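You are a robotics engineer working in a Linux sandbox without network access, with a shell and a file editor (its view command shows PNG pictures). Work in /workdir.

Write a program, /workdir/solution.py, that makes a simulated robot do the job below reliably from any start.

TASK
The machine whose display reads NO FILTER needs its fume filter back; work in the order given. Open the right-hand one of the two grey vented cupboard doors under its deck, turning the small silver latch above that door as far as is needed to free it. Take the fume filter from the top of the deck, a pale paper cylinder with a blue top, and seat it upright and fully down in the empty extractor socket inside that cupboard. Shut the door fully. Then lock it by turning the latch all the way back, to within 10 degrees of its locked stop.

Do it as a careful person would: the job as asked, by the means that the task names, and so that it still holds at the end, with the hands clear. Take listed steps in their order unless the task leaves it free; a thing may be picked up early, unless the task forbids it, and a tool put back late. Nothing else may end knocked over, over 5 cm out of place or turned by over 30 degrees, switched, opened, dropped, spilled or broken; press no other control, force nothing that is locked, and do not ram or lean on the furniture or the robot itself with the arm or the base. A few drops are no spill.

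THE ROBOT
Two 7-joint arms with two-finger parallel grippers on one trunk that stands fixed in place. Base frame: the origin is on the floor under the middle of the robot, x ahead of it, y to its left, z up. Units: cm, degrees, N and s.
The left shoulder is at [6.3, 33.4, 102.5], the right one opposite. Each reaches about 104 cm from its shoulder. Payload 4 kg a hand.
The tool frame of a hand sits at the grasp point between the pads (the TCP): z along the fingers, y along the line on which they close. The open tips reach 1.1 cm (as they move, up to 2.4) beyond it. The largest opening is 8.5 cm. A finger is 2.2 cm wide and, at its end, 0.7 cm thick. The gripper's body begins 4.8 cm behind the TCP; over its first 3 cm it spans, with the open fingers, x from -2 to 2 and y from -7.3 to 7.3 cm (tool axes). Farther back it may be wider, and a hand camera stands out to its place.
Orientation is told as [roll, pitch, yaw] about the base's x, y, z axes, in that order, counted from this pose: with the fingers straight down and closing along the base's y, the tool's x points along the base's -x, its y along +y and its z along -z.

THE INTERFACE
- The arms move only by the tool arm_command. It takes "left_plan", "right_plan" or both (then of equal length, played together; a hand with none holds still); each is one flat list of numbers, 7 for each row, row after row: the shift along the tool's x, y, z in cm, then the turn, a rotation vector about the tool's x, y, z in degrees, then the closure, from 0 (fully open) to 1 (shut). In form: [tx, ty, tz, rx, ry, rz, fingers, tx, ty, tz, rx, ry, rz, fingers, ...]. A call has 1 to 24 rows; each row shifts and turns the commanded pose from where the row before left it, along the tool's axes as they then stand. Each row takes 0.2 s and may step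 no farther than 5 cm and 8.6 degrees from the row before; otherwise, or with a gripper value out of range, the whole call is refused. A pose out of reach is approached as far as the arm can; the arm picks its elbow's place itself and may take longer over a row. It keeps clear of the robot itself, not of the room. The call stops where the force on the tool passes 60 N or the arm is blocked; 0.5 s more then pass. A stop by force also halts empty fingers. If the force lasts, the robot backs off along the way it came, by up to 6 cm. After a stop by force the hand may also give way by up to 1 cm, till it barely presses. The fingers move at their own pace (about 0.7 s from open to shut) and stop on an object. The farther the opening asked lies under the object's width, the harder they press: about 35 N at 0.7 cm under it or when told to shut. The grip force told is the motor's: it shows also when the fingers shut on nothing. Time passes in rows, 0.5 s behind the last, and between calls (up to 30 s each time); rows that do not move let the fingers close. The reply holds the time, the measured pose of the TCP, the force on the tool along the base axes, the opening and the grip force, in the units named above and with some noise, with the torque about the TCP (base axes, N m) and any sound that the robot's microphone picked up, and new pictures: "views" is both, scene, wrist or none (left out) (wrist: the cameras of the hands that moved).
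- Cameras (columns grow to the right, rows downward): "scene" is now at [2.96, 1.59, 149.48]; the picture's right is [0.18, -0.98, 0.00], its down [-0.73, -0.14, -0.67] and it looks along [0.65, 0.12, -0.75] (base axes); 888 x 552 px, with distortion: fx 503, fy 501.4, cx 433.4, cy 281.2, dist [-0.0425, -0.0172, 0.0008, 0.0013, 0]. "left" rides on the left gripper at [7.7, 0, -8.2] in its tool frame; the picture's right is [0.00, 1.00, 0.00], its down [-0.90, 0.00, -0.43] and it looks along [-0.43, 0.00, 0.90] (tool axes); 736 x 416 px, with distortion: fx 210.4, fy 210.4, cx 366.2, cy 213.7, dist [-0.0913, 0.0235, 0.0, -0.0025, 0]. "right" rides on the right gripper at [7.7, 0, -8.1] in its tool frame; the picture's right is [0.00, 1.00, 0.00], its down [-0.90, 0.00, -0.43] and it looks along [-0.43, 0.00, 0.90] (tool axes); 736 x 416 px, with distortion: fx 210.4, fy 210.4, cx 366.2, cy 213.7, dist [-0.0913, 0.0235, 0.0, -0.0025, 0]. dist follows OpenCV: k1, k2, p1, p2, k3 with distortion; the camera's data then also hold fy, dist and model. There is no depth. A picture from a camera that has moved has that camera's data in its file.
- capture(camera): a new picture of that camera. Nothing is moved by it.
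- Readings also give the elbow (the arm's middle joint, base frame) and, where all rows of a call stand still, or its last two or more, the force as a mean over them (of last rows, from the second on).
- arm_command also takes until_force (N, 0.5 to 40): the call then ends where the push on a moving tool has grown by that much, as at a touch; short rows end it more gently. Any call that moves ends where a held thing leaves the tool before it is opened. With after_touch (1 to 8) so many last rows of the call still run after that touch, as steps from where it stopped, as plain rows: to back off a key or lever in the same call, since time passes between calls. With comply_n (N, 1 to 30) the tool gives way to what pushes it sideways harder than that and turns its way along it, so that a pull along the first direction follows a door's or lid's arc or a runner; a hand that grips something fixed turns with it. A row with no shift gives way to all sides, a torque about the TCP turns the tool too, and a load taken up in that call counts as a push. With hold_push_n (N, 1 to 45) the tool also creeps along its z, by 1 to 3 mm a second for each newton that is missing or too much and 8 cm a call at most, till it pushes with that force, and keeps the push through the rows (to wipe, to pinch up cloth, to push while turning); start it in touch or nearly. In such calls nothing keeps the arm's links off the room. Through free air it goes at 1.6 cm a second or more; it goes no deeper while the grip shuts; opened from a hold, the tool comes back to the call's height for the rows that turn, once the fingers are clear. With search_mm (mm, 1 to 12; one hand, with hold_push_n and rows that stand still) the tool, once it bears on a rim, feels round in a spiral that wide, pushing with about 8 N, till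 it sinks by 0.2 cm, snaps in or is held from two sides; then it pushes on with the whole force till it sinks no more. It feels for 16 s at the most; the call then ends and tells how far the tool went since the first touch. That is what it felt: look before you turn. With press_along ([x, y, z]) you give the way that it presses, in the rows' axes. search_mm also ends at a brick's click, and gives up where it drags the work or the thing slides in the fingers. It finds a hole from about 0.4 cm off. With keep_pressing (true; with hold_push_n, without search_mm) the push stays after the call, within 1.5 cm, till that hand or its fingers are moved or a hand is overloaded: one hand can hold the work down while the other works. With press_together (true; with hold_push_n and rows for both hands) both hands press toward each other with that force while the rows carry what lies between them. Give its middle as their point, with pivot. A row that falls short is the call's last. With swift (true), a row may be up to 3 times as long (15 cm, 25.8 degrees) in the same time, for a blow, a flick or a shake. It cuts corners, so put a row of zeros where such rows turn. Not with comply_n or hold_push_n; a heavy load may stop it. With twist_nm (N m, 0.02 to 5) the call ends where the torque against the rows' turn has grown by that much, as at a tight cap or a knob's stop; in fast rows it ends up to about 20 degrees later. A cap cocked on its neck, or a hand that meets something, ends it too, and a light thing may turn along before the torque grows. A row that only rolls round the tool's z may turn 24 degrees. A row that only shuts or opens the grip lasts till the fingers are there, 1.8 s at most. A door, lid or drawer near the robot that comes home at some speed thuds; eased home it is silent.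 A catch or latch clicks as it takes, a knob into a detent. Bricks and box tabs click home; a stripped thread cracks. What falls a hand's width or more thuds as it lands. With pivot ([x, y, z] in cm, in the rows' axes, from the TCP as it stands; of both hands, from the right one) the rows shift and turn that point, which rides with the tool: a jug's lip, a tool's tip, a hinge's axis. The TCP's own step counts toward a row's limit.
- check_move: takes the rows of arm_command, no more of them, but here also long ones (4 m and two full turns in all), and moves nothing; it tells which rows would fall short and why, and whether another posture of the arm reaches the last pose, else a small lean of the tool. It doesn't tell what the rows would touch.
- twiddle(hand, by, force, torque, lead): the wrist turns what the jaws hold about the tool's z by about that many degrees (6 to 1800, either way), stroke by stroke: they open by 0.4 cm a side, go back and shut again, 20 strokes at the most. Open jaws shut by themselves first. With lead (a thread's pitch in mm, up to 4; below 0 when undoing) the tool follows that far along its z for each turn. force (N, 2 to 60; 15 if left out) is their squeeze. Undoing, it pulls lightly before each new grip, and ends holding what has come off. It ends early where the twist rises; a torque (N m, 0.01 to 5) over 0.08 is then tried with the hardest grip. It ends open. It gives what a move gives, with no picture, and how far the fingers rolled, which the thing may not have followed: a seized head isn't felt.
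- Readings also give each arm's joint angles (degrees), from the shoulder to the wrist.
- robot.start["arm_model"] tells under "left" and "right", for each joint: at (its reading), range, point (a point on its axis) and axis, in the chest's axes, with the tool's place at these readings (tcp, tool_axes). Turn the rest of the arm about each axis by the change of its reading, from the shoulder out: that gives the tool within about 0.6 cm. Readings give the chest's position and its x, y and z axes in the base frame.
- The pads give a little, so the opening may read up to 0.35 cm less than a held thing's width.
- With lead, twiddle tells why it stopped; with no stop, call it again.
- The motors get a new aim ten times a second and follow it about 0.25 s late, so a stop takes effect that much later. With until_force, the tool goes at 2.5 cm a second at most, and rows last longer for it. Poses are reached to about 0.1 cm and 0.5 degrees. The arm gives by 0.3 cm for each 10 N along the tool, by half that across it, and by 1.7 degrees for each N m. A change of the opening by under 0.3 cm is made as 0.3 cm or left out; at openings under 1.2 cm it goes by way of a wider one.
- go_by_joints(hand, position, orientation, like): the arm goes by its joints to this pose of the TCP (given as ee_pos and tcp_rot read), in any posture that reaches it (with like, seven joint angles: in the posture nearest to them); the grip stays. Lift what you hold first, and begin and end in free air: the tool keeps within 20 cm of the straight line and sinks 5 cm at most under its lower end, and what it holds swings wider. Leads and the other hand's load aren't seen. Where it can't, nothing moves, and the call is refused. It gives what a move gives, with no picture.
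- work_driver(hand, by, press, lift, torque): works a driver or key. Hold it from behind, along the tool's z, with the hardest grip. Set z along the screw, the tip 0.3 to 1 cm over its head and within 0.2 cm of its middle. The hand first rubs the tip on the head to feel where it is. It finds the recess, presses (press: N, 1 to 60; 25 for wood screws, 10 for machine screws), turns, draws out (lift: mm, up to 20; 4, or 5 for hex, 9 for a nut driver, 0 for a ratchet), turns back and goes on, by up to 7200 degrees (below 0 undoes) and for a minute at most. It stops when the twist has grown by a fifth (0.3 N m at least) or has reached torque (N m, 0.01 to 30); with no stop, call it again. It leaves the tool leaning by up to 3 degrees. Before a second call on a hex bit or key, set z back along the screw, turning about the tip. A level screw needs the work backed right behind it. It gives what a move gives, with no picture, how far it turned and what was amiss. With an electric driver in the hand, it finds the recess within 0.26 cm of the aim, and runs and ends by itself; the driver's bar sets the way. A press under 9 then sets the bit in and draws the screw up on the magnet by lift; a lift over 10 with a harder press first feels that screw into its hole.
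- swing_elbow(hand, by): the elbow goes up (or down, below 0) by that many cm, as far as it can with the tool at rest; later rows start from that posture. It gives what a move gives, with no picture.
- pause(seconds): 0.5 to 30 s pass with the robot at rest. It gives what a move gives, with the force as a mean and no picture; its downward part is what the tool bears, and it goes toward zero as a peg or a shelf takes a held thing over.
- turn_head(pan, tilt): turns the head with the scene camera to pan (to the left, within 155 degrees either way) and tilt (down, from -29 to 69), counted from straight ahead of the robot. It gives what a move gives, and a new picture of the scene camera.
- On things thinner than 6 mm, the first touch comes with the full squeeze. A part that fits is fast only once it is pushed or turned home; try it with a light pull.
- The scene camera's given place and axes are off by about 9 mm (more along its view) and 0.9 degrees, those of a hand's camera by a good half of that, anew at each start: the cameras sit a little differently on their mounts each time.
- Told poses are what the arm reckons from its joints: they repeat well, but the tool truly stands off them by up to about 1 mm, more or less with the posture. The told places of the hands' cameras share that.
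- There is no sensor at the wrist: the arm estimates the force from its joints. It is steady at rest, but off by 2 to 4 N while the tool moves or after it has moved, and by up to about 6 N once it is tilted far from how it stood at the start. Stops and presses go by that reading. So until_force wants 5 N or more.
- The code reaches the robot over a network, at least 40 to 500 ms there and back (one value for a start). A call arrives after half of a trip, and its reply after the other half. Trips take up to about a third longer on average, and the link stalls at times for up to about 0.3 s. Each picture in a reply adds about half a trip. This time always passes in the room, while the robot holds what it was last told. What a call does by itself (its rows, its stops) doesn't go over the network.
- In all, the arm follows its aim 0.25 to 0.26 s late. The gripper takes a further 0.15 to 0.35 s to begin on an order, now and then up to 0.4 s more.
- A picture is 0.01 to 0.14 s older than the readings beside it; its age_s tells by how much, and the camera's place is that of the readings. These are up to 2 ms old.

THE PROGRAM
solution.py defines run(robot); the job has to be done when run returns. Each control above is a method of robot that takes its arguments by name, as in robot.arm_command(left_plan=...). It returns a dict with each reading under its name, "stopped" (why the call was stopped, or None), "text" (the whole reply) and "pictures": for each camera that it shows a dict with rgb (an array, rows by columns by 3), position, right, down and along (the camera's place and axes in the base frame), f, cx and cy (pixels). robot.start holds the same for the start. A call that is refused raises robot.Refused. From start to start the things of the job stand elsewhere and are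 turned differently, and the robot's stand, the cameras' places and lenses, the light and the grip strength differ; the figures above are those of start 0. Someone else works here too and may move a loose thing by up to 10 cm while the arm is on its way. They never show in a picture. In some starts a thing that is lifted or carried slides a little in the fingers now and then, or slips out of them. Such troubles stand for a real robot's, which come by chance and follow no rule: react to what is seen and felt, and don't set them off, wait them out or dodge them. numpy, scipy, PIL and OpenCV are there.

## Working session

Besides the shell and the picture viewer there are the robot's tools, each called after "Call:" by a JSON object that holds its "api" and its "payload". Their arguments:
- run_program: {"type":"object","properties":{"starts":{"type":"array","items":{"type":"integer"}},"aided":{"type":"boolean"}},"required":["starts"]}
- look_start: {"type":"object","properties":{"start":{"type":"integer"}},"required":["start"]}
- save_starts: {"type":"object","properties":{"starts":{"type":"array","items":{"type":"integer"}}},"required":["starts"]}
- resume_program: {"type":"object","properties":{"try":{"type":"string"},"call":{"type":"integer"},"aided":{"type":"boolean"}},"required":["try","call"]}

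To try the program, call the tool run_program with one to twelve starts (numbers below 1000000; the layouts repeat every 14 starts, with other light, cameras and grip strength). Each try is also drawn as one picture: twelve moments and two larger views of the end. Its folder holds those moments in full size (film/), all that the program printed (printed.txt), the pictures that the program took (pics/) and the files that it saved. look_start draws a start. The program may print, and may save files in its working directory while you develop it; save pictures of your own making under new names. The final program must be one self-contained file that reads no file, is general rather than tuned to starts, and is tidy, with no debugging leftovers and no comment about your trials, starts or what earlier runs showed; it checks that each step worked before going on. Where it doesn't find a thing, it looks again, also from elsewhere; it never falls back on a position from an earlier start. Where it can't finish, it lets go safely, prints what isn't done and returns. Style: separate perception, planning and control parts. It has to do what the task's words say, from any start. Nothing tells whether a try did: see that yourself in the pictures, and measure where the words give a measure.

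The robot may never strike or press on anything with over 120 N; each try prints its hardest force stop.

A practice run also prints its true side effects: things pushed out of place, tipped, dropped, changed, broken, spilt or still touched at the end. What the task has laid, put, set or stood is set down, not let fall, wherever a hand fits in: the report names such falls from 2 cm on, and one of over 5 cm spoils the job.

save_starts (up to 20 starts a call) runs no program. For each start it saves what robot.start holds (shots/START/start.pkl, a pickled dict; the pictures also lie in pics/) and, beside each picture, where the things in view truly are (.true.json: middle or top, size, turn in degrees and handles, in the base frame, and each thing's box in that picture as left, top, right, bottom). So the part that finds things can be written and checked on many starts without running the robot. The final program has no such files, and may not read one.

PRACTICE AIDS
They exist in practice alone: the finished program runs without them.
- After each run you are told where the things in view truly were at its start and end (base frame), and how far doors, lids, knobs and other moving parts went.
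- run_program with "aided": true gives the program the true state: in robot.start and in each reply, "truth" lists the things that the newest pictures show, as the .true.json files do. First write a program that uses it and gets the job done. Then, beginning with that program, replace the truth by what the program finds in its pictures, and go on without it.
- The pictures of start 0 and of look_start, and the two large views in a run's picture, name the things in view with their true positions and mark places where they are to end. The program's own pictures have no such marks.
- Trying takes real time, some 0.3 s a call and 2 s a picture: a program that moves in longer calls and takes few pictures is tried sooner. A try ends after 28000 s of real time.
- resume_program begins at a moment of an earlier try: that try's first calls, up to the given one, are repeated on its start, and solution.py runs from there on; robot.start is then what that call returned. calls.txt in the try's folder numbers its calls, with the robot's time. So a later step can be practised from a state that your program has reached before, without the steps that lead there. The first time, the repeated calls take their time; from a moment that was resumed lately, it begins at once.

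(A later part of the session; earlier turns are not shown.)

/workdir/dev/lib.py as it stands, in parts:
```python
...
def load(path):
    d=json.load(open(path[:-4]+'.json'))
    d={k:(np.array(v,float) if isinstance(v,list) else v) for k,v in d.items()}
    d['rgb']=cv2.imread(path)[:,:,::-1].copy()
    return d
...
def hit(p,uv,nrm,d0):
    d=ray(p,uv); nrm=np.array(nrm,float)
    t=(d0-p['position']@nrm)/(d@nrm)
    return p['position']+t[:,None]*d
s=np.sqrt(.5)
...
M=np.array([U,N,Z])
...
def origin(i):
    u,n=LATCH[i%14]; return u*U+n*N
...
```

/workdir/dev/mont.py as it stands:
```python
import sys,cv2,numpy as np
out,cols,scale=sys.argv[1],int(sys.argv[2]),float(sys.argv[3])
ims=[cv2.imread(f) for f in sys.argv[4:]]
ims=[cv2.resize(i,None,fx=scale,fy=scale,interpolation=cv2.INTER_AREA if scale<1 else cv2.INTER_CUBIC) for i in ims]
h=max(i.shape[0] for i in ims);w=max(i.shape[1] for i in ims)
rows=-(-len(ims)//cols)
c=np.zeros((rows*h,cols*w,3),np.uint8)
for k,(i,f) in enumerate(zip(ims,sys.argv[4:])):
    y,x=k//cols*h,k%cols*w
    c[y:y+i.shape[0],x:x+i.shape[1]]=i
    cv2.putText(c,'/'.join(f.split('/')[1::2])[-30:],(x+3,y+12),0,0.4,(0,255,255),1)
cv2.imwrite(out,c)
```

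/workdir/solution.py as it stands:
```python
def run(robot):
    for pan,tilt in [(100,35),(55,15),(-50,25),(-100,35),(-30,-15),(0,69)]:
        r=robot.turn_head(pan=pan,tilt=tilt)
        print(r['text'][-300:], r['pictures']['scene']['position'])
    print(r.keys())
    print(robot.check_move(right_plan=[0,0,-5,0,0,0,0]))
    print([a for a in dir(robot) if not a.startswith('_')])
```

View /workdir/pics/z.png

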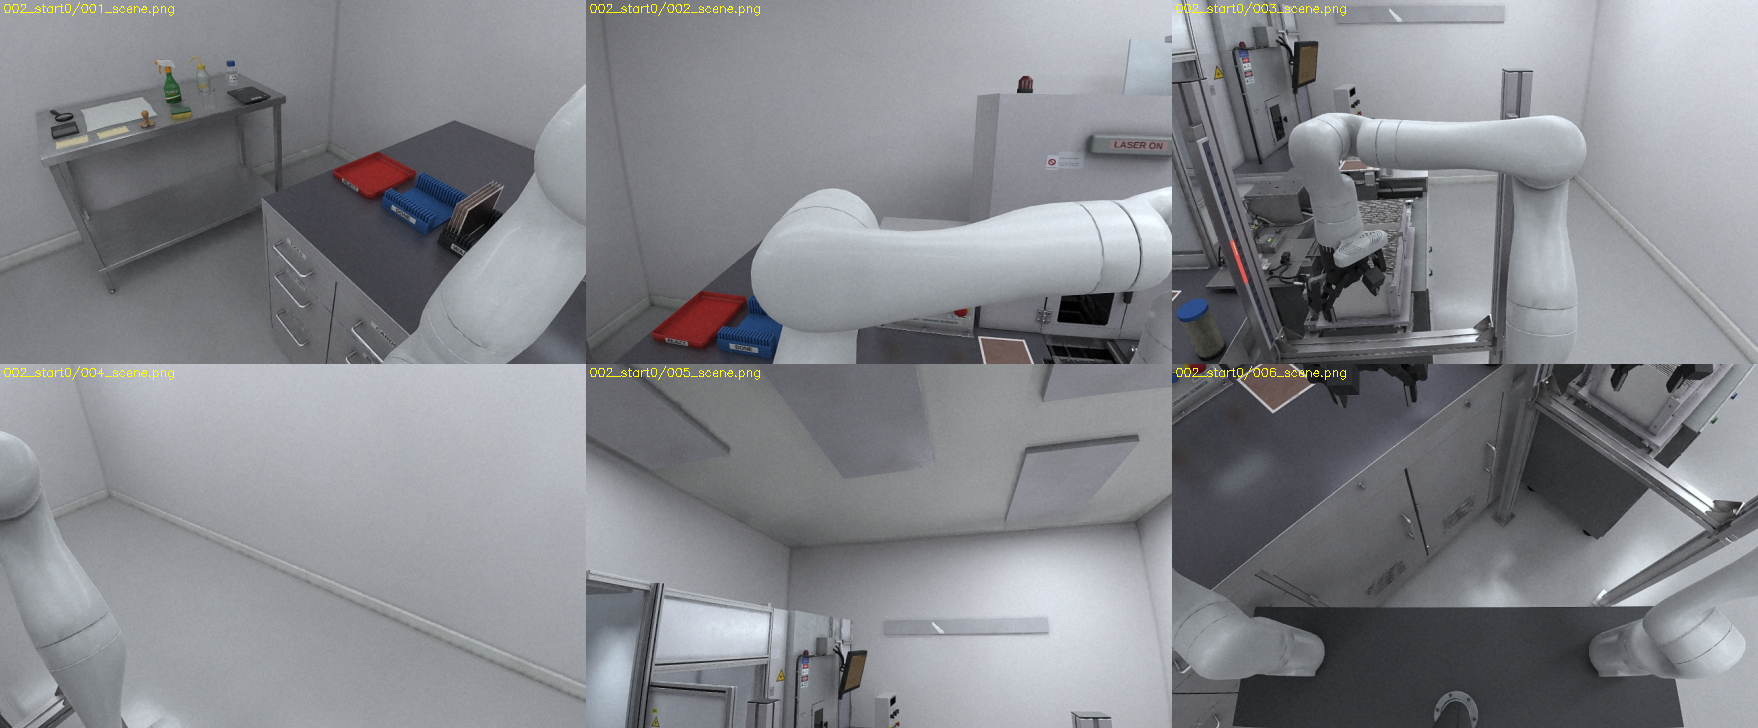

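```bash
cd /workdir; python3 -c "
import sys; sys.path.insert(0,'dev')
from lib import *
np.set_printoptions(precision=1,suppress=True)
o=origin(0)
m=lambda X:(X-o)@M.T
L=lambda k:load(f'runs/002_start0/pics/00{k}_scene.png')
sc=lambda pts,ox,oy:[((x-ox)/.66,(y-oy)/.66) for x,y in pts]
print('chest plate',hit(L(6),sc([(1253,607),(1668,607),(1234,722),(1683,722)],1172,364),Z,86.8))
print('post top',m(hit(L(3),sc([(1503,70),(1185,72)],1172,0),U,o@U+16.5)))
print('deck corners',m(hit(L(1),sc([(262,203),(455,122),(335,172),(385,215),(440,247)],0,0),Z,86)))
p=L(0)
print('panel foot',m(hit(p,[(65,262),(217,203)],Z,86)),'housing foot',m(hit(p,[(220,185),(300,157),(450,100),(520,78),(612,130)],Z,86)))
print('plates',m(hit(p,[(222,203),(283,176),(319,221),(259,250),(467,133),(526,112),(564,134),(502,159)],Z,86)))
print('rack',m(hit(p,[(42,345),(0,362)],Z,86)))
print('deck edge',m(hit(p,[(92,488),(400,320),(620,208)],Z,86)))
print('door',m(hit(p,[(418,352),(425,483),(573,265),(532,412),(545,331),(535,364)],N,o@N)))
p=load('shots/2/pics/000_scene.png');o=origin(2)
print('pit',m(hit(p,[(490,143),(578,131),(700,85)],Z,86)),'panel foot',m(hit(p,[(249,119),(374,101)],Z,86)), 'rack',m(hit(p,[(222,178),(222,140)],Z,86)))
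"; cat > dev/kin.py <<'EOF'
import numpy as np,pickle
from scipy.spatial.transform import Rotation as Rot
def rot(a,t):
    K=np.array([[0,-a[2],a[1]],[a[2],0,-a[0]],[-a[1],a[0],0]])
    return np.eye(3)+np.sin(t)*K+(1-np.cos(t))*K@K
class Kin:
    def __init__(s,start,hand):
        m=start['arm_model'][hand]
        s.at=np.array(m['at']);s.rng=np.array(m['range'])
        c=np.array(start['chest position'])
        s.pt=np.array(m['point'])+c; s.ax=np.array(m['axis']); s.ax/=np.linalg.norm(s.ax,axis=1,keepdims=True)
        s.tcp=np.array(m['tcp'])+c; s.R=np.array(m['tool_axes']).T
    def fk(s,q):
        R=np.eye(3);t=np.zeros(3);P=[];A=[]
        for a,p,d in zip(s.ax,s.pt,np.radians(np.array(q)-s.at)):
            P.append(R@p+t);A.append(R@a)
            r=rot(a,d); t=t+R@(p-r@p); R=R@r
        return R@s.tcp+t,R@s.R,np.array(P),np.array(A)
    def ik(s,p,R,q0,it=100):
        q=np.array(q0,float)
        for _ in range(it):
            x,Rx,P,A=s.fk(q)
            e=np.r_[p-x,30*Rot.from_matrix(R@Rx.T).as_rotvec()]
            if np.linalg.norm(e)<.01:break
            J=np.vstack([np.cross(A,x-P).T,30*A.T])
            d=np.degrees(J.T@np.linalg.solve(J@J.T+1*np.eye(6),e))
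            d*=min(1,15/abs(d).max())
            q=np.clip(q+d,s.rng[:,0],s.rng[:,1])
        return q,np.linalg.norm(e)
if __name__=='__main__':
    np.set_printoptions(precision=2,suppress=True)
    S=[pickle.load(open(f'shots/{i}/start.pkl','rb')) for i in range(14)]
    for h in('left','right'):
        k=Kin(S[0],h)
        for st in S:
            q=st[h+'_joint angles'];print(h,q,k.fk(q)[0]-st[h+'_ee_pos'],st[h+'_elbow'])
        print(k.fk(np.zeros(7)))
EOF
python3 dev/kin.py
```

```text
chest plate [[ 12.3  38.1  86.8]
 [ 12.3 -38.9  86.8]
 [ -7.3  37.6  86.8]
 [ -7.2 -37.5  86.8]]
post top [[ 16.5 -65.  147.3]
 [ 16.5 -10.2 148.4]]
deck corners [[-135.5   -3.2   86. ]
 [-136.   106.3   86. ]
 [-135.8   28.3   86. ]
 [-108.7   24.4   86. ]
 [ -90.7   26.3   86. ]]
panel foot [[-69.9  44.9  86. ]
 [-41.2  44.9  86. ]] housing foot [[-38.8  50.3  86. ]
 [-20.9  50.   86. ]
 [ 20.7  51.5  86. ]
 [ 43.3  50.7  86. ]
 [ 44.1  18.9  86. ]]
plates [[-40.4  44.3  86. ]
 [-26.7  45.6  86. ]
 [-26.7  28.2  86. ]
 [-39.2  27.2  86. ]
 [ 15.   36.8  86. ]
 [ 32.7  36.3  86. ]
 [ 33.4  23.9  86. ]
 [ 15.   24.2  86. ]]
rack [[-76.   27.   86. ]
 [-82.4  27.4  86. ]]
deck edge [[-73.3  -1.4  86. ]
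 [-26.5  -0.6  86. ]
 [ 23.6  -1.6  86. ]]
door [[-23.    0.   73.2]
 [-22.6   0.    6.6]
 [ 16.    0.   72.9]
 [ 17.8   0.    4.8]
 [ 12.7  -0.   51.9]
 [ 12.4  -0.   37.5]]
pit [[-19.   23.4  86. ]
 [  0.9  23.2  86. ]
 [ 38.3  33.8  86. ]] panel foot [[-69.2  43.9  86. ]
 [-40.8  43.7  86. ]] rack [[-74.4  25.7  86. ]
 [-74.9  37.9  86. ]]
left [34.7, 8.9, -2.5, 77.7, 0.4, 93.4, 142.8] [ 0.04  0.02 -0.03] [11.58, 29.8, 144.1]
left [6.1, 17.6, -28.5, 81.3, 8.3, 83.2, 145.5] [ 0.   -0.04 -0.01] [18.39, 32.29, 142.69]
left [-19.1, 9.6, -44.7, 74.1, 6.8, 99.0, 156.0] [-0.06 -0.05  0.02] [11.99, 35.79, 144.0]
left [-34.7, 24.7, -81.0, 85.6, 24.4, 90.2, 134.6] [ 0.01  0.02 -0.03] [19.29, 43.61, 141.0]
left [7.7, 1.4, -4.0, 86.1, 0.1, 92.6, 168.4] [-0.03 -0.02 -0.02] [7.02, 33.4, 144.5]
left [2.8, 11.1, -23.2, 81.2, 4.4, 88.6, 154.2] [ 0.01  0.   -0.02] [13.89, 33.21, 143.79]
left [8.7, 14.8, -22.5, 74.9, 5.6, 91.3, 149.7] [ 0.   -0.09  0.01] [16.5, 31.99, 143.2]
left [31.2, 5.9, -3.2, 75.7, 0.3, 98.4, 145.7] [-0.02 -0.01 -0.02] [9.9, 31.18, 144.31]
left [-2.1, 11.9, -29.2, 85.3, 5.8, 84.2, 152.7] [-0.01  0.02  0.02] [14.31, 33.88, 143.69]
left [4.2, 18.7, -33.1, 78.2, 10.1, 86.1, 143.4] [-0.03  0.01 -0.04] [19.09, 32.7, 142.49]
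left [-26.6, 26.0, -59.4, 78.8, 22.3, 87.4, 148.9] [ 0.02  0.01 -0.  ] [21.69, 41.81, 140.53]
left [-16.2, 16.9, -54.2, 74.3, 13.7, 95.4, 144.5] [-0.05 -0.01  0.  ] [17.11, 37.0, 142.9]
left [-37.5, 23.2, -83.6, 81.0, 23.2, 95.8, 136.9] [-0.04 -0.01 -0.02] [17.98, 43.6, 141.39]
left [0.8, 18.6, -37.5, 75.1, 11.2, 90.0, 143.1] [ 0.01  0.06 -0.01] [19.1, 33.5, 142.5]
(array([  5.99,  32.86, 206.94]), array([[-1., -0., -0.],
       [ 0., -1., -0.],
       [-0., -0.,  1.]]), array([[  5.99,  33.  ,  89.63],
       [  5.99,  33.54, 102.47],
       [  5.99,  34.18, 123.51],
       [  5.99,  33.54, 144.55],
       [  5.99,  32.9 , 165.39],
       [  5.99,  32.88, 175.99],
       [  5.99,  32.86, 192.74]]), array([[ 0.,  0., -1.],
       [-0.,  1.,  0.],
       [-0.,  0.,  1.],
       [ 0.,  1.,  0.],
       [-0., -0.,  1.],
       [ 0.,  1.,  0.],
       [-0., -0.,  1.]]))
right [125.9, -28.5, 92.7, 87.0, 28.5, 91.3, 147.8] [-0.01 -0.04  0.  ] [18.42, -48.08, 139.8]
right [-22.6, 22.3, -66.8, 83.2, 20.6, 87.7, 136.8] [ 0.05 -0.03  0.03] [19.89, -39.79, 141.61]
right [-9.6, 17.1, -45.5, 82.9, 12.2, 85.0, 144.3] [-0.06 -0.03 -0.02] [17.69, -35.7, 142.79]
right [-13.1, 12.5, -41.4, 88.5, 8.4, 82.0, 150.9] [ 0.03 -0.06  0.01] [14.3, -35.6, 143.6]
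right [30.6, 7.6, -5.6, 72.6, 0.8, 99.8, 143.9] [-0.03 -0.03 -0.  ] [10.99, -30.62, 144.19]
right [35.2, 7.9, -1.1, 79.2, 0.2, 92.9, 143.8] [-0.04 -0.03 -0.  ] [11.08, -30.11, 144.2]
right [-13.5, 18.5, -52.5, 80.2, 14.7, 88.3, 142.3] [-0.    0.   -0.02] [18.29, -36.8, 142.59]
right [-16.2, 12.2, -45.8, 79.4, 8.7, 92.0, 151.4] [-0.01  0.06  0.02] [13.9, -36.11, 143.68]
right [-8.7, 17.5, -44.9, 82.6, 12.3, 84.9, 143.9] [-0.02 -0.05 -0.07] [17.91, -35.61, 142.8]
right [-42.3, 18.7, -80.2, 84.2, 18.5, 92.4, 143.4] [-0.03 -0.06 -0.01] [14.91, -42.5, 142.51]
right [-11.8, 17.6, -48.4, 83.2, 13.1, 85.0, 143.7] [-0.01 -0.03 -0.03] [17.93, -36.2, 142.7]
right [-7.3, 12.2, -36.6, 75.6, 7.2, 94.4, 151.9] [-0.03  0.01 -0.  ] [14.4, -34.71, 143.73]
right [-16.4, 15.5, -51.3, 78.9, 12.0, 91.2, 146.4] [-0.07  0.03 -0.01] [16.09, -36.82, 143.2]
right [-12.3, 13.3, -43.4, 78.8, 9.1, 91.4, 149.8] [-0.02 -0.    0.  ] [14.9, -35.73, 143.51]
(array([  5.98, -32.86, 206.94]), array([[-1.,  0., -0.],
       [-0., -1., -0.],
       [-0., -0.,  1.]]), array([[  5.99, -33.  ,  89.63],
       [  5.99, -33.54, 102.47],
       [  5.99, -34.18, 123.51],
       [  5.99, -33.54, 144.54],
       [  5.98, -32.9 , 165.39],
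       [  5.98, -32.88, 175.99],
       [  5.98, -32.86, 192.74]]), array([[ 0.,  0.,  1.],
       [-0.,  1.,  0.],
       [-0.,  0., -1.],
       [-0.,  1., -0.],
       [ 0., -0., -1.],
       [-0.,  1.,  0.],
       [ 0.,  0., -1.]]))
```

```bash
cd /workdir; cat > dev/plan.py <<'EOF'
import sys; sys.path.insert(0,'/workdir/dev')
from lib import *
from kin import *
np.set_printoptions(precision=1,suppress=True,linewidth=200)
ST=pickle.load(open('/workdir/shots/1/start.pkl','rb'))
KIN={h:Kin(ST,h) for h in('left','right')}
def tool(yaw,pitch,roll=0):
    "machine axes: yaw to the right of +n, pitch down, camera on top"
    y,p=np.radians([yaw,pitch])
    z=np.array([np.sin(y)*np.cos(p),np.cos(y)*np.cos(p),-np.sin(p)])
    yy=np.array([np.cos(y),-np.sin(y),0])
    R=np.c_[np.cross(yy,z),yy,z]
    return M.T@R@rot([0,0,1],np.radians(roll))
def postures(h,p,R,n=36):
    k=KIN[h]; _,R0,P0,A0=k.fk(np.zeros(7))
    sg=np.array([A0[i][2] if i%2==0 else A0[i][1] for i in range(7)]).round()
    S=np.array([P0[0][0],P0[0][1],P0[1][2]]);W=p-30.95*R[:,2]
    l1,l2=42.08,31.44
    d=np.linalg.norm(W-S)
    if d>l1+l2-.3: return []
    a=(W-S)/d; b=Z-a*a[2]; b/=np.linalg.norm(b); c=np.cross(a,b)
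    x=(l1**2-l2**2+d*d)/(2*d); r=np.sqrt(l1**2-x*x)
    out=[]
    for ps in np.arange(-180,180,360/n):
        E=S+x*a+r*(np.cos(np.radians(ps))*b+np.sin(np.radians(ps))*c)
        z1=(E-S)/l1; z2=(W-E)/l2; y=np.cross(z1,z2); y/=np.linalg.norm(y)
        F1=np.c_[np.cross(y,z1),y,z1];F2=np.c_[np.cross(y,z2),y,z2]
        e1=Rot.from_matrix(F1).as_euler('ZYZ',degrees=True); e2=Rot.from_matrix(F2.T@R@R0.T).as_euler('ZYZ',degrees=True)
        q4=np.degrees(np.arccos(z1@z2))
        for f1 in(0,1):
            for f2 in (0,1):
                fl=lambda e,f:np.array([e[0]+180,-e[1],e[2]+180]) if f else e
                q=(np.r_[fl(e1,f1),q4,fl(e2,f2)]*sg+180)%360-180
                if (q>k.rng[:,0]).all() and (q<k.rng[:,1]).all(): out.append((ps,f1,f2,q,E))
    return out
def show(h,i,pm,R,all=False):
    o=origin(i);p=o+M.T@np.array(pm,float)
    print('--',h,i,pm)
    for ps,f1,f2,q,E in postures(h,p,R,18):
        if f1==0 or all: print(ps,f1,f2,q,'elbow',M@(E-o))
if __name__=='__main__':
    show('right',0,(0,-12,82.4),tool(0,0))
    show('right',0,(10.7,-3.8,49.8),tool(25,35))
    show('right',8,(10.7,-3.8,49.8),tool(25,35))
EOF
python3 dev/plan.py
```

```text
-- right 0 (0, -12, 82.4)
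-100.0 0 0 [ 53.3 118.2  71.8 119.5 147.  115.9  90.4] elbow [-28.3 -29.2  82.6]
-100.0 0 1 [  53.3  118.2   71.8  119.5  -33.  -115.9  -89.6] elbow [-28.3 -29.2  82.6]
-20.0 0 1 [  14.6   78.1   17.3  119.5   35.8 -113.6   -4.1] elbow [ -2.  -30.4 111.1]
0.0 0 0 [   0.    76.     0.   119.5 -134.   100.9 -168.9] elbow [  5.9 -37.  112.7]
0.0 0 1 [   0.    76.     0.   119.5   46.  -100.9   11.1] elbow [  5.9 -37.  112.7]
20.0 0 0 [ -14.5   78.1  -17.3  119.5 -127.5   86.3 -156.4] elbow [ 12.6 -45.  111.1]
20.0 0 1 [-14.5  78.1 -17.3 119.5  52.5 -86.3  23.6] elbow [ 12.6 -45.  111.1]
40.0 0 0 [ -27.6   84.3  -33.3  119.5 -124.2   70.7 -145. ] elbow [ 17.  -53.3 106.7]
40.0 0 1 [-27.6  84.3 -33.3 119.5  55.8 -70.7  35. ] elbow [ 17.  -53.3 106.7]
60.0 0 0 [ -38.4   93.6  -47.5  119.5 -124.1   54.7 -132.9] elbow [ 18.8 -61.1  99.9]
60.0 0 1 [-38.4  93.6 -47.5 119.5  55.9 -54.7  47.1] elbow [ 18.8 -61.1  99.9]
80.0 0 0 [ -47.   105.1  -60.1  119.5 -129.3   39.2 -117.2] elbow [ 17.7 -67.3  91.5]
80.0 0 1 [-47.  105.1 -60.1 119.5  50.7 -39.2  62.8] elbow [ 17.7 -67.3  91.5]
100.0 0 0 [ -53.2  118.2  -71.8  119.5 -146.1   26.   -90.8] elbow [ 13.8 -71.2  82.6]
100.0 0 1 [-53.2 118.2 -71.8 119.5  33.9 -26.   89.2] elbow [ 13.8 -71.2  82.6]
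-- right 0 (10.7, -3.8, 49.8)
-80.0 0 1 [ 50.9 116.1  60.3  78.8  -2.2 -50.9 -75.4] elbow [-26.8 -28.3  84. ]
-60.0 0 1 [ 44.  107.5  46.   78.8   0.  -51.2 -56.9] elbow [-22.2 -25.8  89.8]
-40.0 0 1 [ 35.3 100.8  31.2  78.8   2.2 -50.9 -38.3] elbow [-15.9 -25.1  94.6]
-20.0 0 1 [ 25.3  96.5  15.8  78.8   4.2 -50.1 -19.7] elbow [ -8.8 -26.5  97.7]
0.0 0 1 [ 14.7  95.    0.   78.8   5.8 -48.8  -0.8] elbow [ -1.7 -29.7  98.8]
20.0 0 0 [   4.    96.5  -15.8   78.8 -173.2   47.2 -161.5] elbow [  4.5 -34.4  97.7]
20.0 0 1 [  4.   96.5 -15.8  78.8   6.8 -47.2  18.5] elbow [  4.5 -34.4  97.7]
40.0 0 0 [  -6.   100.8  -31.2   78.8 -173.    45.5 -141.7] elbow [  9.2 -39.9  94.6]
40.0 0 1 [ -6.  100.8 -31.2  78.8   7.  -45.5  38.3] elbow [  9.2 -39.9  94.6]
60.0 0 0 [ -14.6  107.5  -46.    78.8 -173.7   43.8 -121.3] elbow [ 11.7 -45.6  89.8]
60.0 0 1 [-14.6 107.5 -46.   78.8   6.3 -43.8  58.7] elbow [ 11.7 -45.6  89.8]
80.0 0 1 [-21.6 116.1 -60.3  78.8   4.8 -42.4  79.7] elbow [ 11.8 -50.9  84. ]
-- right 8 (10.7, -3.8, 49.8)
-100.0 0 1 [  49.3  123.6   83.7   58.1    3.8  -34.1 -103.2] elbow [-25.6 -41.   79.2]
-80.0 0 1 [ 46.9 115.6  66.7  58.1   3.9 -33.3 -83.3] elbow [-24.2 -38.   84.3]
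-60.0 0 1 [ 42.2 108.6  50.2  58.1   3.5 -32.6 -62.9] elbow [-21.  -36.1  89.1]
-40.0 0 1 [ 35.9 103.1  33.7  58.1   2.6 -32.  -42.2] elbow [-16.4 -35.4  93. ]
-20.0 0 1 [ 28.3  99.6  16.9  58.1   1.4 -31.6 -21.2] elbow [-11.  -36.2  95.5]
0.0 0 1 [ 20.   98.4   0.   58.1   0.  -31.5  -0. ] elbow [ -5.3 -38.2  96.4]
20.0 0 1 [ 11.8  99.6 -16.9  58.1  -1.4 -31.6  21.2] elbow [ -0.2 -41.2  95.5]
40.0 0 1 [  4.2 103.1 -33.7  58.1  -2.6 -32.   42.2] elbow [  3.9 -44.9  93. ]
60.0 0 1 [ -2.2 108.6 -50.2  58.1  -3.5 -32.6  62.9] elbow [  6.4 -48.8  89.1]
80.0 0 1 [ -6.9 115.6 -66.7  58.1  -3.9 -33.3  83.3] elbow [  6.9 -52.5  84.3]
100.0 0 1 [ -9.3 123.6 -83.7  58.1  -3.8 -34.1 103.2] elbow [  5.6 -55.4  79.2]
```

```bash
cd /workdir; cat > dev/core.py <<'EOF'
import numpy as np, cv2, pickle
from scipy.spatial.transform import Rotation
np.set_printoptions(precision=2,suppress=True,linewidth=200)
UP = np.array([0.0, 0.0, 1.0])
TOOL_AT_REST = np.diag([-1.0, 1.0, -1.0])

def turn(axis, degrees):
    return Rotation.from_rotvec(np.multiply.outer(np.radians(degrees), np.asarray(axis, float))).as_matrix()
def rotvec(R):
    return Rotation.from_matrix(R).as_rotvec(degrees=True)
def unit(v):
    return v / np.linalg.norm(v, axis=-1, keepdims=True)
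def pose(p, R):
    T = np.eye(4); T[:3, :3] = R; T[:3, 3] = p
    return T
inv = np.linalg.inv
def aim(yaw, pitch, roll=0.0):
    level = np.array([[0.0, 1, 0], [0, 0, 1], [1, 0, 0]])
    return turn(UP, -yaw) @ turn([1, 0, 0], -pitch) @ level @ turn(UP, roll)
def apply(T, p):
    return np.asarray(p, float) @ T[:3, :3].T + T[:3, 3]

class Chain:
    def __init__(self, start, side):
        m = start["arm_model"][side]
        chest = pose(start["chest position"], np.array(start["chest axes"]).T)
        self.at = np.array(m["at"]); self.low, self.high = np.array(m["range"]).T
        self.points = apply(chest, m["point"]); self.axes = unit(np.array(m["axis"]) @ chest[:3, :3].T)
        self.tool = chest @ pose(m["tcp"], np.array(m["tool_axes"]).T)
        T, P, A = self.forward(np.zeros(7))
        self.upright = T[:3, :3]
        self.signs = np.round([A[i, 1 if i % 2 else 2] for i in range(7)])
        self.shoulder = np.r_[P[0, :2], P[1, 2]]
        self.lengths = np.diff([P[1, 2], P[3, 2], P[5, 2], T[2, 3]])
    def forward(self, q):
        q = np.asarray(q, float); shape = q.shape[:-1]
        a = np.radians(q - self.at)
        R = np.broadcast_to(np.eye(3), shape + (3, 3)); t = np.zeros(shape + (3,))
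        P, A = [], []
        for i, (axis, point) in enumerate(zip(self.axes, self.points)):
            P.append(R @ point + t); A.append(R @ axis)
            K = np.cross(np.eye(3), axis)
            s, c = np.sin(a[..., i])[..., None, None], np.cos(a[..., i])[..., None, None]
            R = R @ (np.eye(3) + s * K + (1 - c) * K @ K)
            t = P[-1] - R @ point
        T = np.zeros(shape + (4, 4)); T[..., 3, 3] = 1
        T[..., :3, :3] = R @ self.tool[:3, :3]; T[..., :3, 3] = R @ self.tool[:3, 3] + t
        return T, np.stack(P, -2), np.stack(A, -2)
    def refine(self, q, goal, steps=6):
        q = np.array(q, float)
        for _ in range(steps):
            T, P, A = self.forward(q)
            e = np.concatenate([goal[..., :3, 3] - T[..., :3, 3], 30 * np.radians(rotvec(goal[..., :3, :3] @ np.swapaxes(T[..., :3, :3], -1, -2)))], -1)
            Jt = np.concatenate([np.cross(A, T[..., None, :3, 3] - P), 30 * A], -1)
            q += np.degrees(Jt @ np.linalg.solve(np.swapaxes(Jt, -1, -2) @ Jt + np.eye(6), e[..., None]))[..., 0]
        return q, np.linalg.norm(e, axis=-1)
    def postures(self, goal, swivels):
        l1, l2, l3 = self.lengths
        W = goal[:3, 3] - l3 * goal[:3, 2]; S = self.shoulder
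        d = np.linalg.norm(W - S)
        if d > l1 + l2 - 0.5: return np.zeros((0, 7))
        a = (W - S) / d; b = unit(UP - a * a[2]); x = (l1**2 - l2**2 + d * d) / (2 * d)
        E = S + x * a + np.sqrt(l1**2 - x * x) * (turn(a, np.array(swivels, float)) @ b)
        z1, z2 = unit(E - S), unit(W - E); y = unit(np.cross(z1, z2))
        F1, F2 = (np.stack([np.cross(y, z), y, z], -1) for z in (z1, z2))
        e1 = Rotation.from_matrix(F1).as_euler("ZYZ", degrees=True)
        e2 = Rotation.from_matrix(np.swapaxes(F2, 1, 2) @ goal[:3, :3] @ self.upright.T).as_euler("ZYZ", degrees=True)
        q4 = np.degrees(np.arccos((z1 * z2).sum(1)))
        q = np.vstack([np.c_[e1, q4, e] for e in (e2, e2 * [1, -1, 1] + [180, 0, 180])])
        q, err = self.refine((q * self.signs + 180) % 360 - 180, goal)
        return q[(err < 0.2) & (self.margin(q) > 0)]
    def margin(self, q):
        return np.minimum(q - self.low, self.high - q).min(-1)
    def balls(self, q, opening=8.5, held=False):
        T, P, A = self.forward(q)
        c, r = [], []
        for i, j, n, rad in ((1, 3, 7, 5.5), (3, 5, 6, 4.8), (5, 6, 4, 4.4)):
            for s in np.linspace(0, 1, n):
                c.append(P[..., i, :] * (1 - s) + P[..., j, :] * s); r.append(rad)
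        w = opening / 2
        hand = [(0, 0, -10, 4.2), (5, 3, -15.5, 2.5), (5, -3, -15.5, 2.5), (7.7, 0, -9, 2.2)]
        for s in (1, -1):
            hand += [(0, s * 4.5, -7, 2.5), (0, s * (w + 1.2), -3, 2), (0, s * (w + 0.4), 0.5, 1.2)]
        if held: hand += [(x, 0, 0, 3.6) for x in (2, -2, -6, -8)]
        hand = np.array(hand, float)
        h = np.swapaxes(T[..., :3, :3] @ hand[:, :3].T, -1, -2) + T[..., None, :3, 3]
        return np.concatenate([np.stack(c, -2), h], -2), np.r_[r, hand[:, 3]]

def box_gap(c, lo, hi):
    d = np.maximum(np.array(lo) - c, c - np.array(hi))
    return np.linalg.norm(np.maximum(d, 0), axis=-1) + np.minimum(d.max(-1), 0)
ROOM = [((-140, -0.7, 0), (44, 106, 86)), ((-72, 42, 86), (44, 106, 200)), ((-140, 23, 86), (-73, 50, 106)),
        ((16.5, -10.5, 0), (21.5, -6, 150)), ((16.5, -70, 0), (21.5, -65, 150)), ((16.5, -70, 75), (21.5, -6, 82)), ((22, -70, 0), (100, 20, 150))]
BODY = [((-8, -39, 83), (12.5, 39, 89.7)), ((-12, -8, 0), (6, 8, 165)), ]
def clearance(chain, q, M, extra=(), **kw):
    c, r = chain.balls(q, **kw)
    m = apply(inv(M), c)
    g = [(box_gap(m, *b) - r).min(-1) for b in list(ROOM) + list(extra)]
    g += [(box_gap(c[..., 2:, :], *b) - r[2:]).min(-1) for b in BODY]
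    return np.min(g, 0)
def route(chain, q0, q1, gap, want=5.0):
    rng = np.random.default_rng(0)
    s = np.linspace(0, 1, 14)[1:-1, None]
    def cost(V):
        W = np.concatenate([np.broadcast_to(q0, (len(V), 1, 7)), V, np.broadcast_to(q1, (len(V), 1, 7))], 1)
        Q = (W[:, :-1, None] * (1 - s) + W[:, 1:, None] * s).reshape(len(V), -1, 7)
        g = gap(Q)
        return np.linalg.norm(np.diff(W, axis=1), axis=-1).sum(1) + 5 * (np.maximum(want - g, 0) ** 2).sum(1), g.min(1)
    mean = np.linspace(q0, q1, 4)[1:-1]
    c, g = cost(mean[None])
    if g[0] >= min(want, gap(q0) - .2, gap(q1) - .2): return [q1], g[0]
    spread = np.full((2, 7), 35.0)
    for _ in range(14):
        V = np.clip(mean + spread * rng.standard_normal((120, 2, 7)), chain.low + 4, chain.high - 4)
        c, g = cost(V); k = np.argsort(c)[:14]
        mean, spread = V[k].mean(0), 0.3 * spread + 0.7 * V[k].std(0)
    return list(V[k[0]]) + [q1], g[k[0]]

class Arm:
    def __init__(self, robot, side, state):
        self.robot, self.side, self.state = robot, side, state
        self.chain = Chain(robot.start, side); self.grip = 0.0
    def get(self, k): return np.array(self.state[f"{self.side}_{k}"], float)
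    @property
    def q(self): return self.get("joint angles")
    @property
    def T(self): return pose(self.get("ee_pos"), Rotation.from_euler("xyz", self.get("tcp_rot"), degrees=True).as_matrix() @ TOOL_AT_REST)
    def note(self, r):
        self.state.update(r); return r
    def joints(self, q1):
        q0 = self.q
        for n in range(1, 10):
            Q = np.linspace(q0, q1, 8 * n + 1); P = self.chain.forward(Q)[0][:, :3, 3]
            ok = True
            for k in range(n):
                p = P[8 * k:8 * k + 9]
                ok &= np.linalg.norm(p - np.linspace(p[0], p[-1], 9), axis=1).max() < 12 and p[:, 2].min() > min(p[0, 2], p[-1, 2]) - 3
            if ok: break
        for q in Q[8::8]:
            T = self.chain.forward(q)[0]
            r = self.note(self.robot.go_by_joints(hand=self.side, position=T[:3, 3].tolist(), orientation=Rotation.from_matrix(T[:3, :3] @ TOOL_AT_REST).as_euler("xyz", degrees=True).tolist(), like=q.tolist()))
            print('joints', q, self.q - q, r['time'], r['stopped'])
    def follow(self, poses, grip=None, step=2.5, swing=6.0, hold=0, **kw):
        if grip is not None: self.grip = grip
        rows, T = [], self.T
        for G in poses:
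            w = rotvec(T[:3, :3].T @ G[:3, :3]); d = G[:3, 3] - T[:3, 3]
            n = int(max(np.linalg.norm(d) / step, np.linalg.norm(w) / swing)) + 1
            for k in range(n):
                rows.append([*(T[:3, :3].T @ d / n), *(w / n), self.grip])
                T = pose(T[:3, 3] + d / n, T[:3, :3] @ Rotation.from_rotvec(w / n, degrees=True).as_matrix())
        rows += [[0] * 6 + [self.grip]] * hold
        for k in range(0, len(rows), 24):
            r = self.note(self.robot.arm_command(**{self.side + "_plan": [float(x) for x in np.ravel(rows[k:k + 24])]}, **kw))
            if r["stopped"]: break
        E = inv(T) @ self.T
        print('follow', len(rows), 't', r['time'], 'err', E[:3, 3], rotvec(E[:3, :3]), 'q', self.q, 'F', self.get('ft_force'), 'Tq', self.get('wrist_torque'), 'open', self.get('opening'), self.get('grip_force'), r['stopped'], [l for l in r['text'].split('\n') if not l.startswith(('left','right','chest','head','time'))])
        return r
def machine(i):
    LATCH={0:(50.5,46.8),1:(55.5,51.8),2:(45.5,51.8),3:(50.5,51.8),4:(40.5,56.8),5:(45.5,46.8),6:(45.5,51.8),7:(45.5,51.8),8:(50.5,56.8),9:(50.5,46.8),10:(45.5,51.8),11:(50.5,46.8),12:(50.5,46.8),13:(50.5,46.8)}
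    R=turn(UP,-45.)
    return pose(R@np.r_[LATCH[i%14],0],R)
def goto(arm, M, G, swivel=0, extra=(), **kw):
    gap = lambda q: clearance(arm.chain, q, M, extra, **kw)
    Q = arm.chain.postures(M @ G, swivel + np.array([0., -10, 10]))
    Q = Q[np.abs(Q[:, 4]) < 100]
    q = Q[0]
    path, g = route(arm.chain, arm.q, q, gap)
    print('route', path, g)
    for q in path: arm.joints(q)
EOF
cat > dev/e1.py <<'EOF'
def run(robot):
    st = dict(robot.start); M = machine(3)
    L, R = Arm(robot, 'left', st), Arm(robot, 'right', st)
    q = L.q.copy(); L.joints(np.array([-60, 0, 0, 70, 0, 100, 145.]))
    robot.turn_head(pan=10, tilt=50)
    goto(R, M, pose((0, -14, 86), aim(0, 20)))
    robot.capture(camera='right'); robot.capture(camera='scene')
    R.follow([M @ pose((0, -7, 82.4), aim(0, 0))], grip=0.6, views='both')
    R.follow([M @ pose((0, -14, 70), aim(10, 20)), M @ pose((5, -13, 55), aim(25, 30))], views='both')
    R.follow([M @ pose((0, -14, 70), aim(10, 20)), M @ pose((0, -7, 82.4), aim(0, 0))], views='both')
EOF
cat dev/core.py dev/e1.py > solution.py
python3 - <<'EOF'
import sys,time; sys.path.insert(0,'dev')
from core import *
st=pickle.load(open('shots/3/start.pkl','rb'));c=Chain(st,'right');M=machine(3)
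Q=c.postures(M@pose((0,-14,86),aim(0,20)),[0,-10,10]);print(Q,clearance(c,Q,M))
t=time.time();print(route(c,np.array(st['right_joint angles']),Q[-3],lambda q:clearance(c,q,M)),time.time()-t)
l=Chain(st,'left');q=np.array([-60, 0, 0, 70, 0, 100, 145.]);print(l.forward(q)[0],clearance(l,np.linspace(st['left_joint angles'],q,8),M))
EOF
```

```text
[[  14.4    53.23   12.37  122.96 -138.82   72.87  168.99]
 [  -3.6    53.95  -12.22  122.27 -140.47   60.25 -174.88]
 [   5.3    52.81    0.06  122.55   40.91  -66.5    -3.26]
 [  14.34   53.22   12.39  122.9    41.26  -72.85  -11.06]
 [  -3.67   53.97  -12.21  122.22   39.63  -60.23    5.08]] [10.14 10.14 10.14 10.14 10.14]
([array([ -6.92,  22.03, -30.44,  98.86,  17.47,  37.01, 105.03]), array([ -2.09,  37.35, -14.5 , 112.19,  29.32, -14.03,  47.81]), array([  5.3 ,  52.81,   0.06, 122.55,  40.91, -66.5 ,  -3.26])], np.float64(5.017695789588042)) 1.5062506198883057
[[  0.09  -0.99   0.09  23.52]
 [ -0.99  -0.08   0.15  63.17]
 [ -0.14  -0.1   -0.98 124.83]
 [  0.     0.     0.     1.  ]] [20.12 20.44 20.71 20.93 18.6  17.06 16.94 19.77]
```

Call:
{"api": "run_program", "payload": {"starts": [3]}}

```text
start 3: the program ran to its end; ended at 27 s after 10 calls; force stops 0; side effects: none; picture: runs/003_start3/film.png
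truly, at the start (base frame, cm): first filter cupboard door middle [70.4, 3.7, 43.7], turned to 0.0 degrees (shut 0.0, open 95.0); fume filter middle [73.4, 15.9, 93.0], turned -104.0 degrees; first filter cupboard latch middle [73.1, 3.7, 79.4], turned to 25.0 degrees (shut 0.0, open 90.0); first supply cupboard latch middle [49.0, 27.8, 79.1], turned to 0.0 degrees (shut 0.0, open 90.0); ceramic blank middle [68.4, -39.3, 90.5], turned -45.0 degrees; ceramic blank middle [68.8, -39.7, 90.4], turned -45.0 degrees; ceramic blank middle [69.3, -40.1, 90.4], turned -45.0 degrees; ceramic blank middle [69.7, -40.5, 90.4], turned -45.0 degrees; ceramic blank middle [70.1, -41.0, 90.5], turned -45.0 degrees; ceramic blank middle [70.5, -41.4, 90.5], turned -45.0 degrees; ceramic blank middle [71.0, -41.9, 90.5], turned -45.0 degrees; ceramic blank middle [71.4, -42.3, 90.4], turned -45.0 degrees; ceramic blank middle [71.8, -42.8, 90.5], turned -45.0 degrees; ceramic blank middle [72.3, -43.1, 90.4], turned -45.0 degrees; ceramic blank middle [72.7, -43.6, 90.5], turned -45.0 degrees; ceramic blank middle [73.1, -44.0, 90.4], turned -45.0 degrees
truly, at the end (base frame, cm): first filter cupboard door middle [70.4, 3.7, 43.7], turned to 0.0 degrees (shut 0.0, open 95.0); fume filter middle [73.4, 15.9, 93.0], turned -104.0 degrees; first filter cupboard latch middle [73.1, 3.7, 79.4], turned to 25.0 degrees (shut 0.0, open 90.0); ceramic blank middle [68.4, -39.3, 90.5], turned -45.0 degrees; ceramic blank middle [68.8, -39.7, 90.4], turned -45.0 degrees; ceramic blank middle [69.3, -40.1, 90.4], turned -45.0 degrees; first supply cupboard latch middle [49.0, 27.8, 79.1], turned to 0.0 degrees (shut 0.0, open 90.0); ceramic blank middle [69.7, -40.5, 90.4], turned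 -45.0 degrees; ceramic blank middle [70.1, -41.0, 90.5], turned -45.0 degrees; ceramic blank middle [70.5, -41.4, 90.5], turned -45.0 degrees; ceramic blank middle [71.0, -41.9, 90.5], turned -45.0 degrees; ceramic blank middle [71.4, -42.3, 90.4], turned -45.0 degrees; ceramic blank middle [71.8, -42.8, 90.5], turned -45.0 degrees; ceramic blank middle [72.3, -43.1, 90.4], turned -45.0 degrees; ceramic blank middle [72.7, -43.6, 90.5], turned -45.0 degrees; ceramic blank middle [73.1, -44.0, 90.4], turned -45.0 degrees
truly, parts that move: first filter cupboard door turns from 0 (shut) to 95 (open) degrees: 0 at the start, 0 to 0 on the way, 0 at the end; first filter cupboard latch turns from 0 (shut) to 90 (open) degrees: 25 at the start, 25 to 25 on the way, 25 at the end; first supply cupboard latch turns from 0 (shut) to 90 (open) degrees: 0 at the start, 0 to 0 on the way, 0 at the end
joints [-60.   0.   0.  70.   0. 100. 145.] [-4.8  0.1 -4.7 -0.1 -0.1  0.1 -0.1] 4.5 None
route [array([ -6.85,  22.1 , -30.44,  98.86,  17.47,  37.01, 105.03]), array([ -2.05,  37.39, -14.5 , 112.19,  29.32, -14.03,  47.81]), array([  5.3 ,  52.81,   0.06, 122.55,  40.91, -66.5 ,  -3.26])] 5.038678407601952
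joints [ -6.85  22.1  -30.44  98.86  17.47  37.01 105.03] [-0.45  0.2  -0.76 -0.16  0.43  0.39 -0.13] 10.6 None
joints [ -2.05  37.39 -14.5  112.19  29.32 -14.03  47.81] [ 0.05  0.11  0.   -0.09 -0.12  0.03  0.19] 14.3 None
joints [  5.3   52.81   0.06 122.55  40.91 -66.5   -3.26] [-1.3   0.09 -1.86  0.05 -0.11  1.    1.56] 17.7 None
follow 4 t 20.0 err [0.03 0.01 0.04] [ 0.   -0.24  0.18] q [  4.7  74.7  -7.2 106.2  38.1 -86.1   5.7] F [ 0.1  2.4 -1.6] Tq [ 0.02 -0.28 -0.31] open 3.43 0.0 None []
follow 13 t 23.4 err [-0.06 -0.13  0.16] [0.09 0.2  0.35] q [ 10.9  92.5  -9.3  96.5   3.9 -68.1  11. ] F [-1.2  2.3  0.3] Tq [-0.41  0.05 -0.22] open 3.43 0.0 None []
follow 13 t 27.1 err [ 0.09  0.01 -0.1 ] [ 0.2 -0.   0. ] q [  4.5  74.8  -7.1 106.2  38.6 -86.4   5.8] F [-0.6  3.1 -1.3] Tq [-0.08 -0.2  -0.43] open 3.43 0.1 None []
```

```bash
cd /workdir; ls runs/003_start3/pics/*.png; python3 dev/mont.py pics/z.png 2 1 $(ls runs/003_start3/pics/*.png | grep -v 000_ | sed -n '1,5p;6,7p' | grep -v 005_scene| head -6)
```

```text
runs/003_start3/pics/000_left.png
runs/003_start3/pics/000_right.png
runs/003_start3/pics/000_scene.png
runs/003_start3/pics/002_scene.png
runs/003_start3/pics/007_right.png
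runs/003_start3/pics/008_scene.png
runs/003_start3/pics/009_right.png
runs/003_start3/pics/009_scene.png
runs/003_start3/pics/010_right.png
runs/003_start3/pics/010_scene.png
runs/003_start3/pics/011_right.png
runs/003_start3/pics/011_scene.png
```

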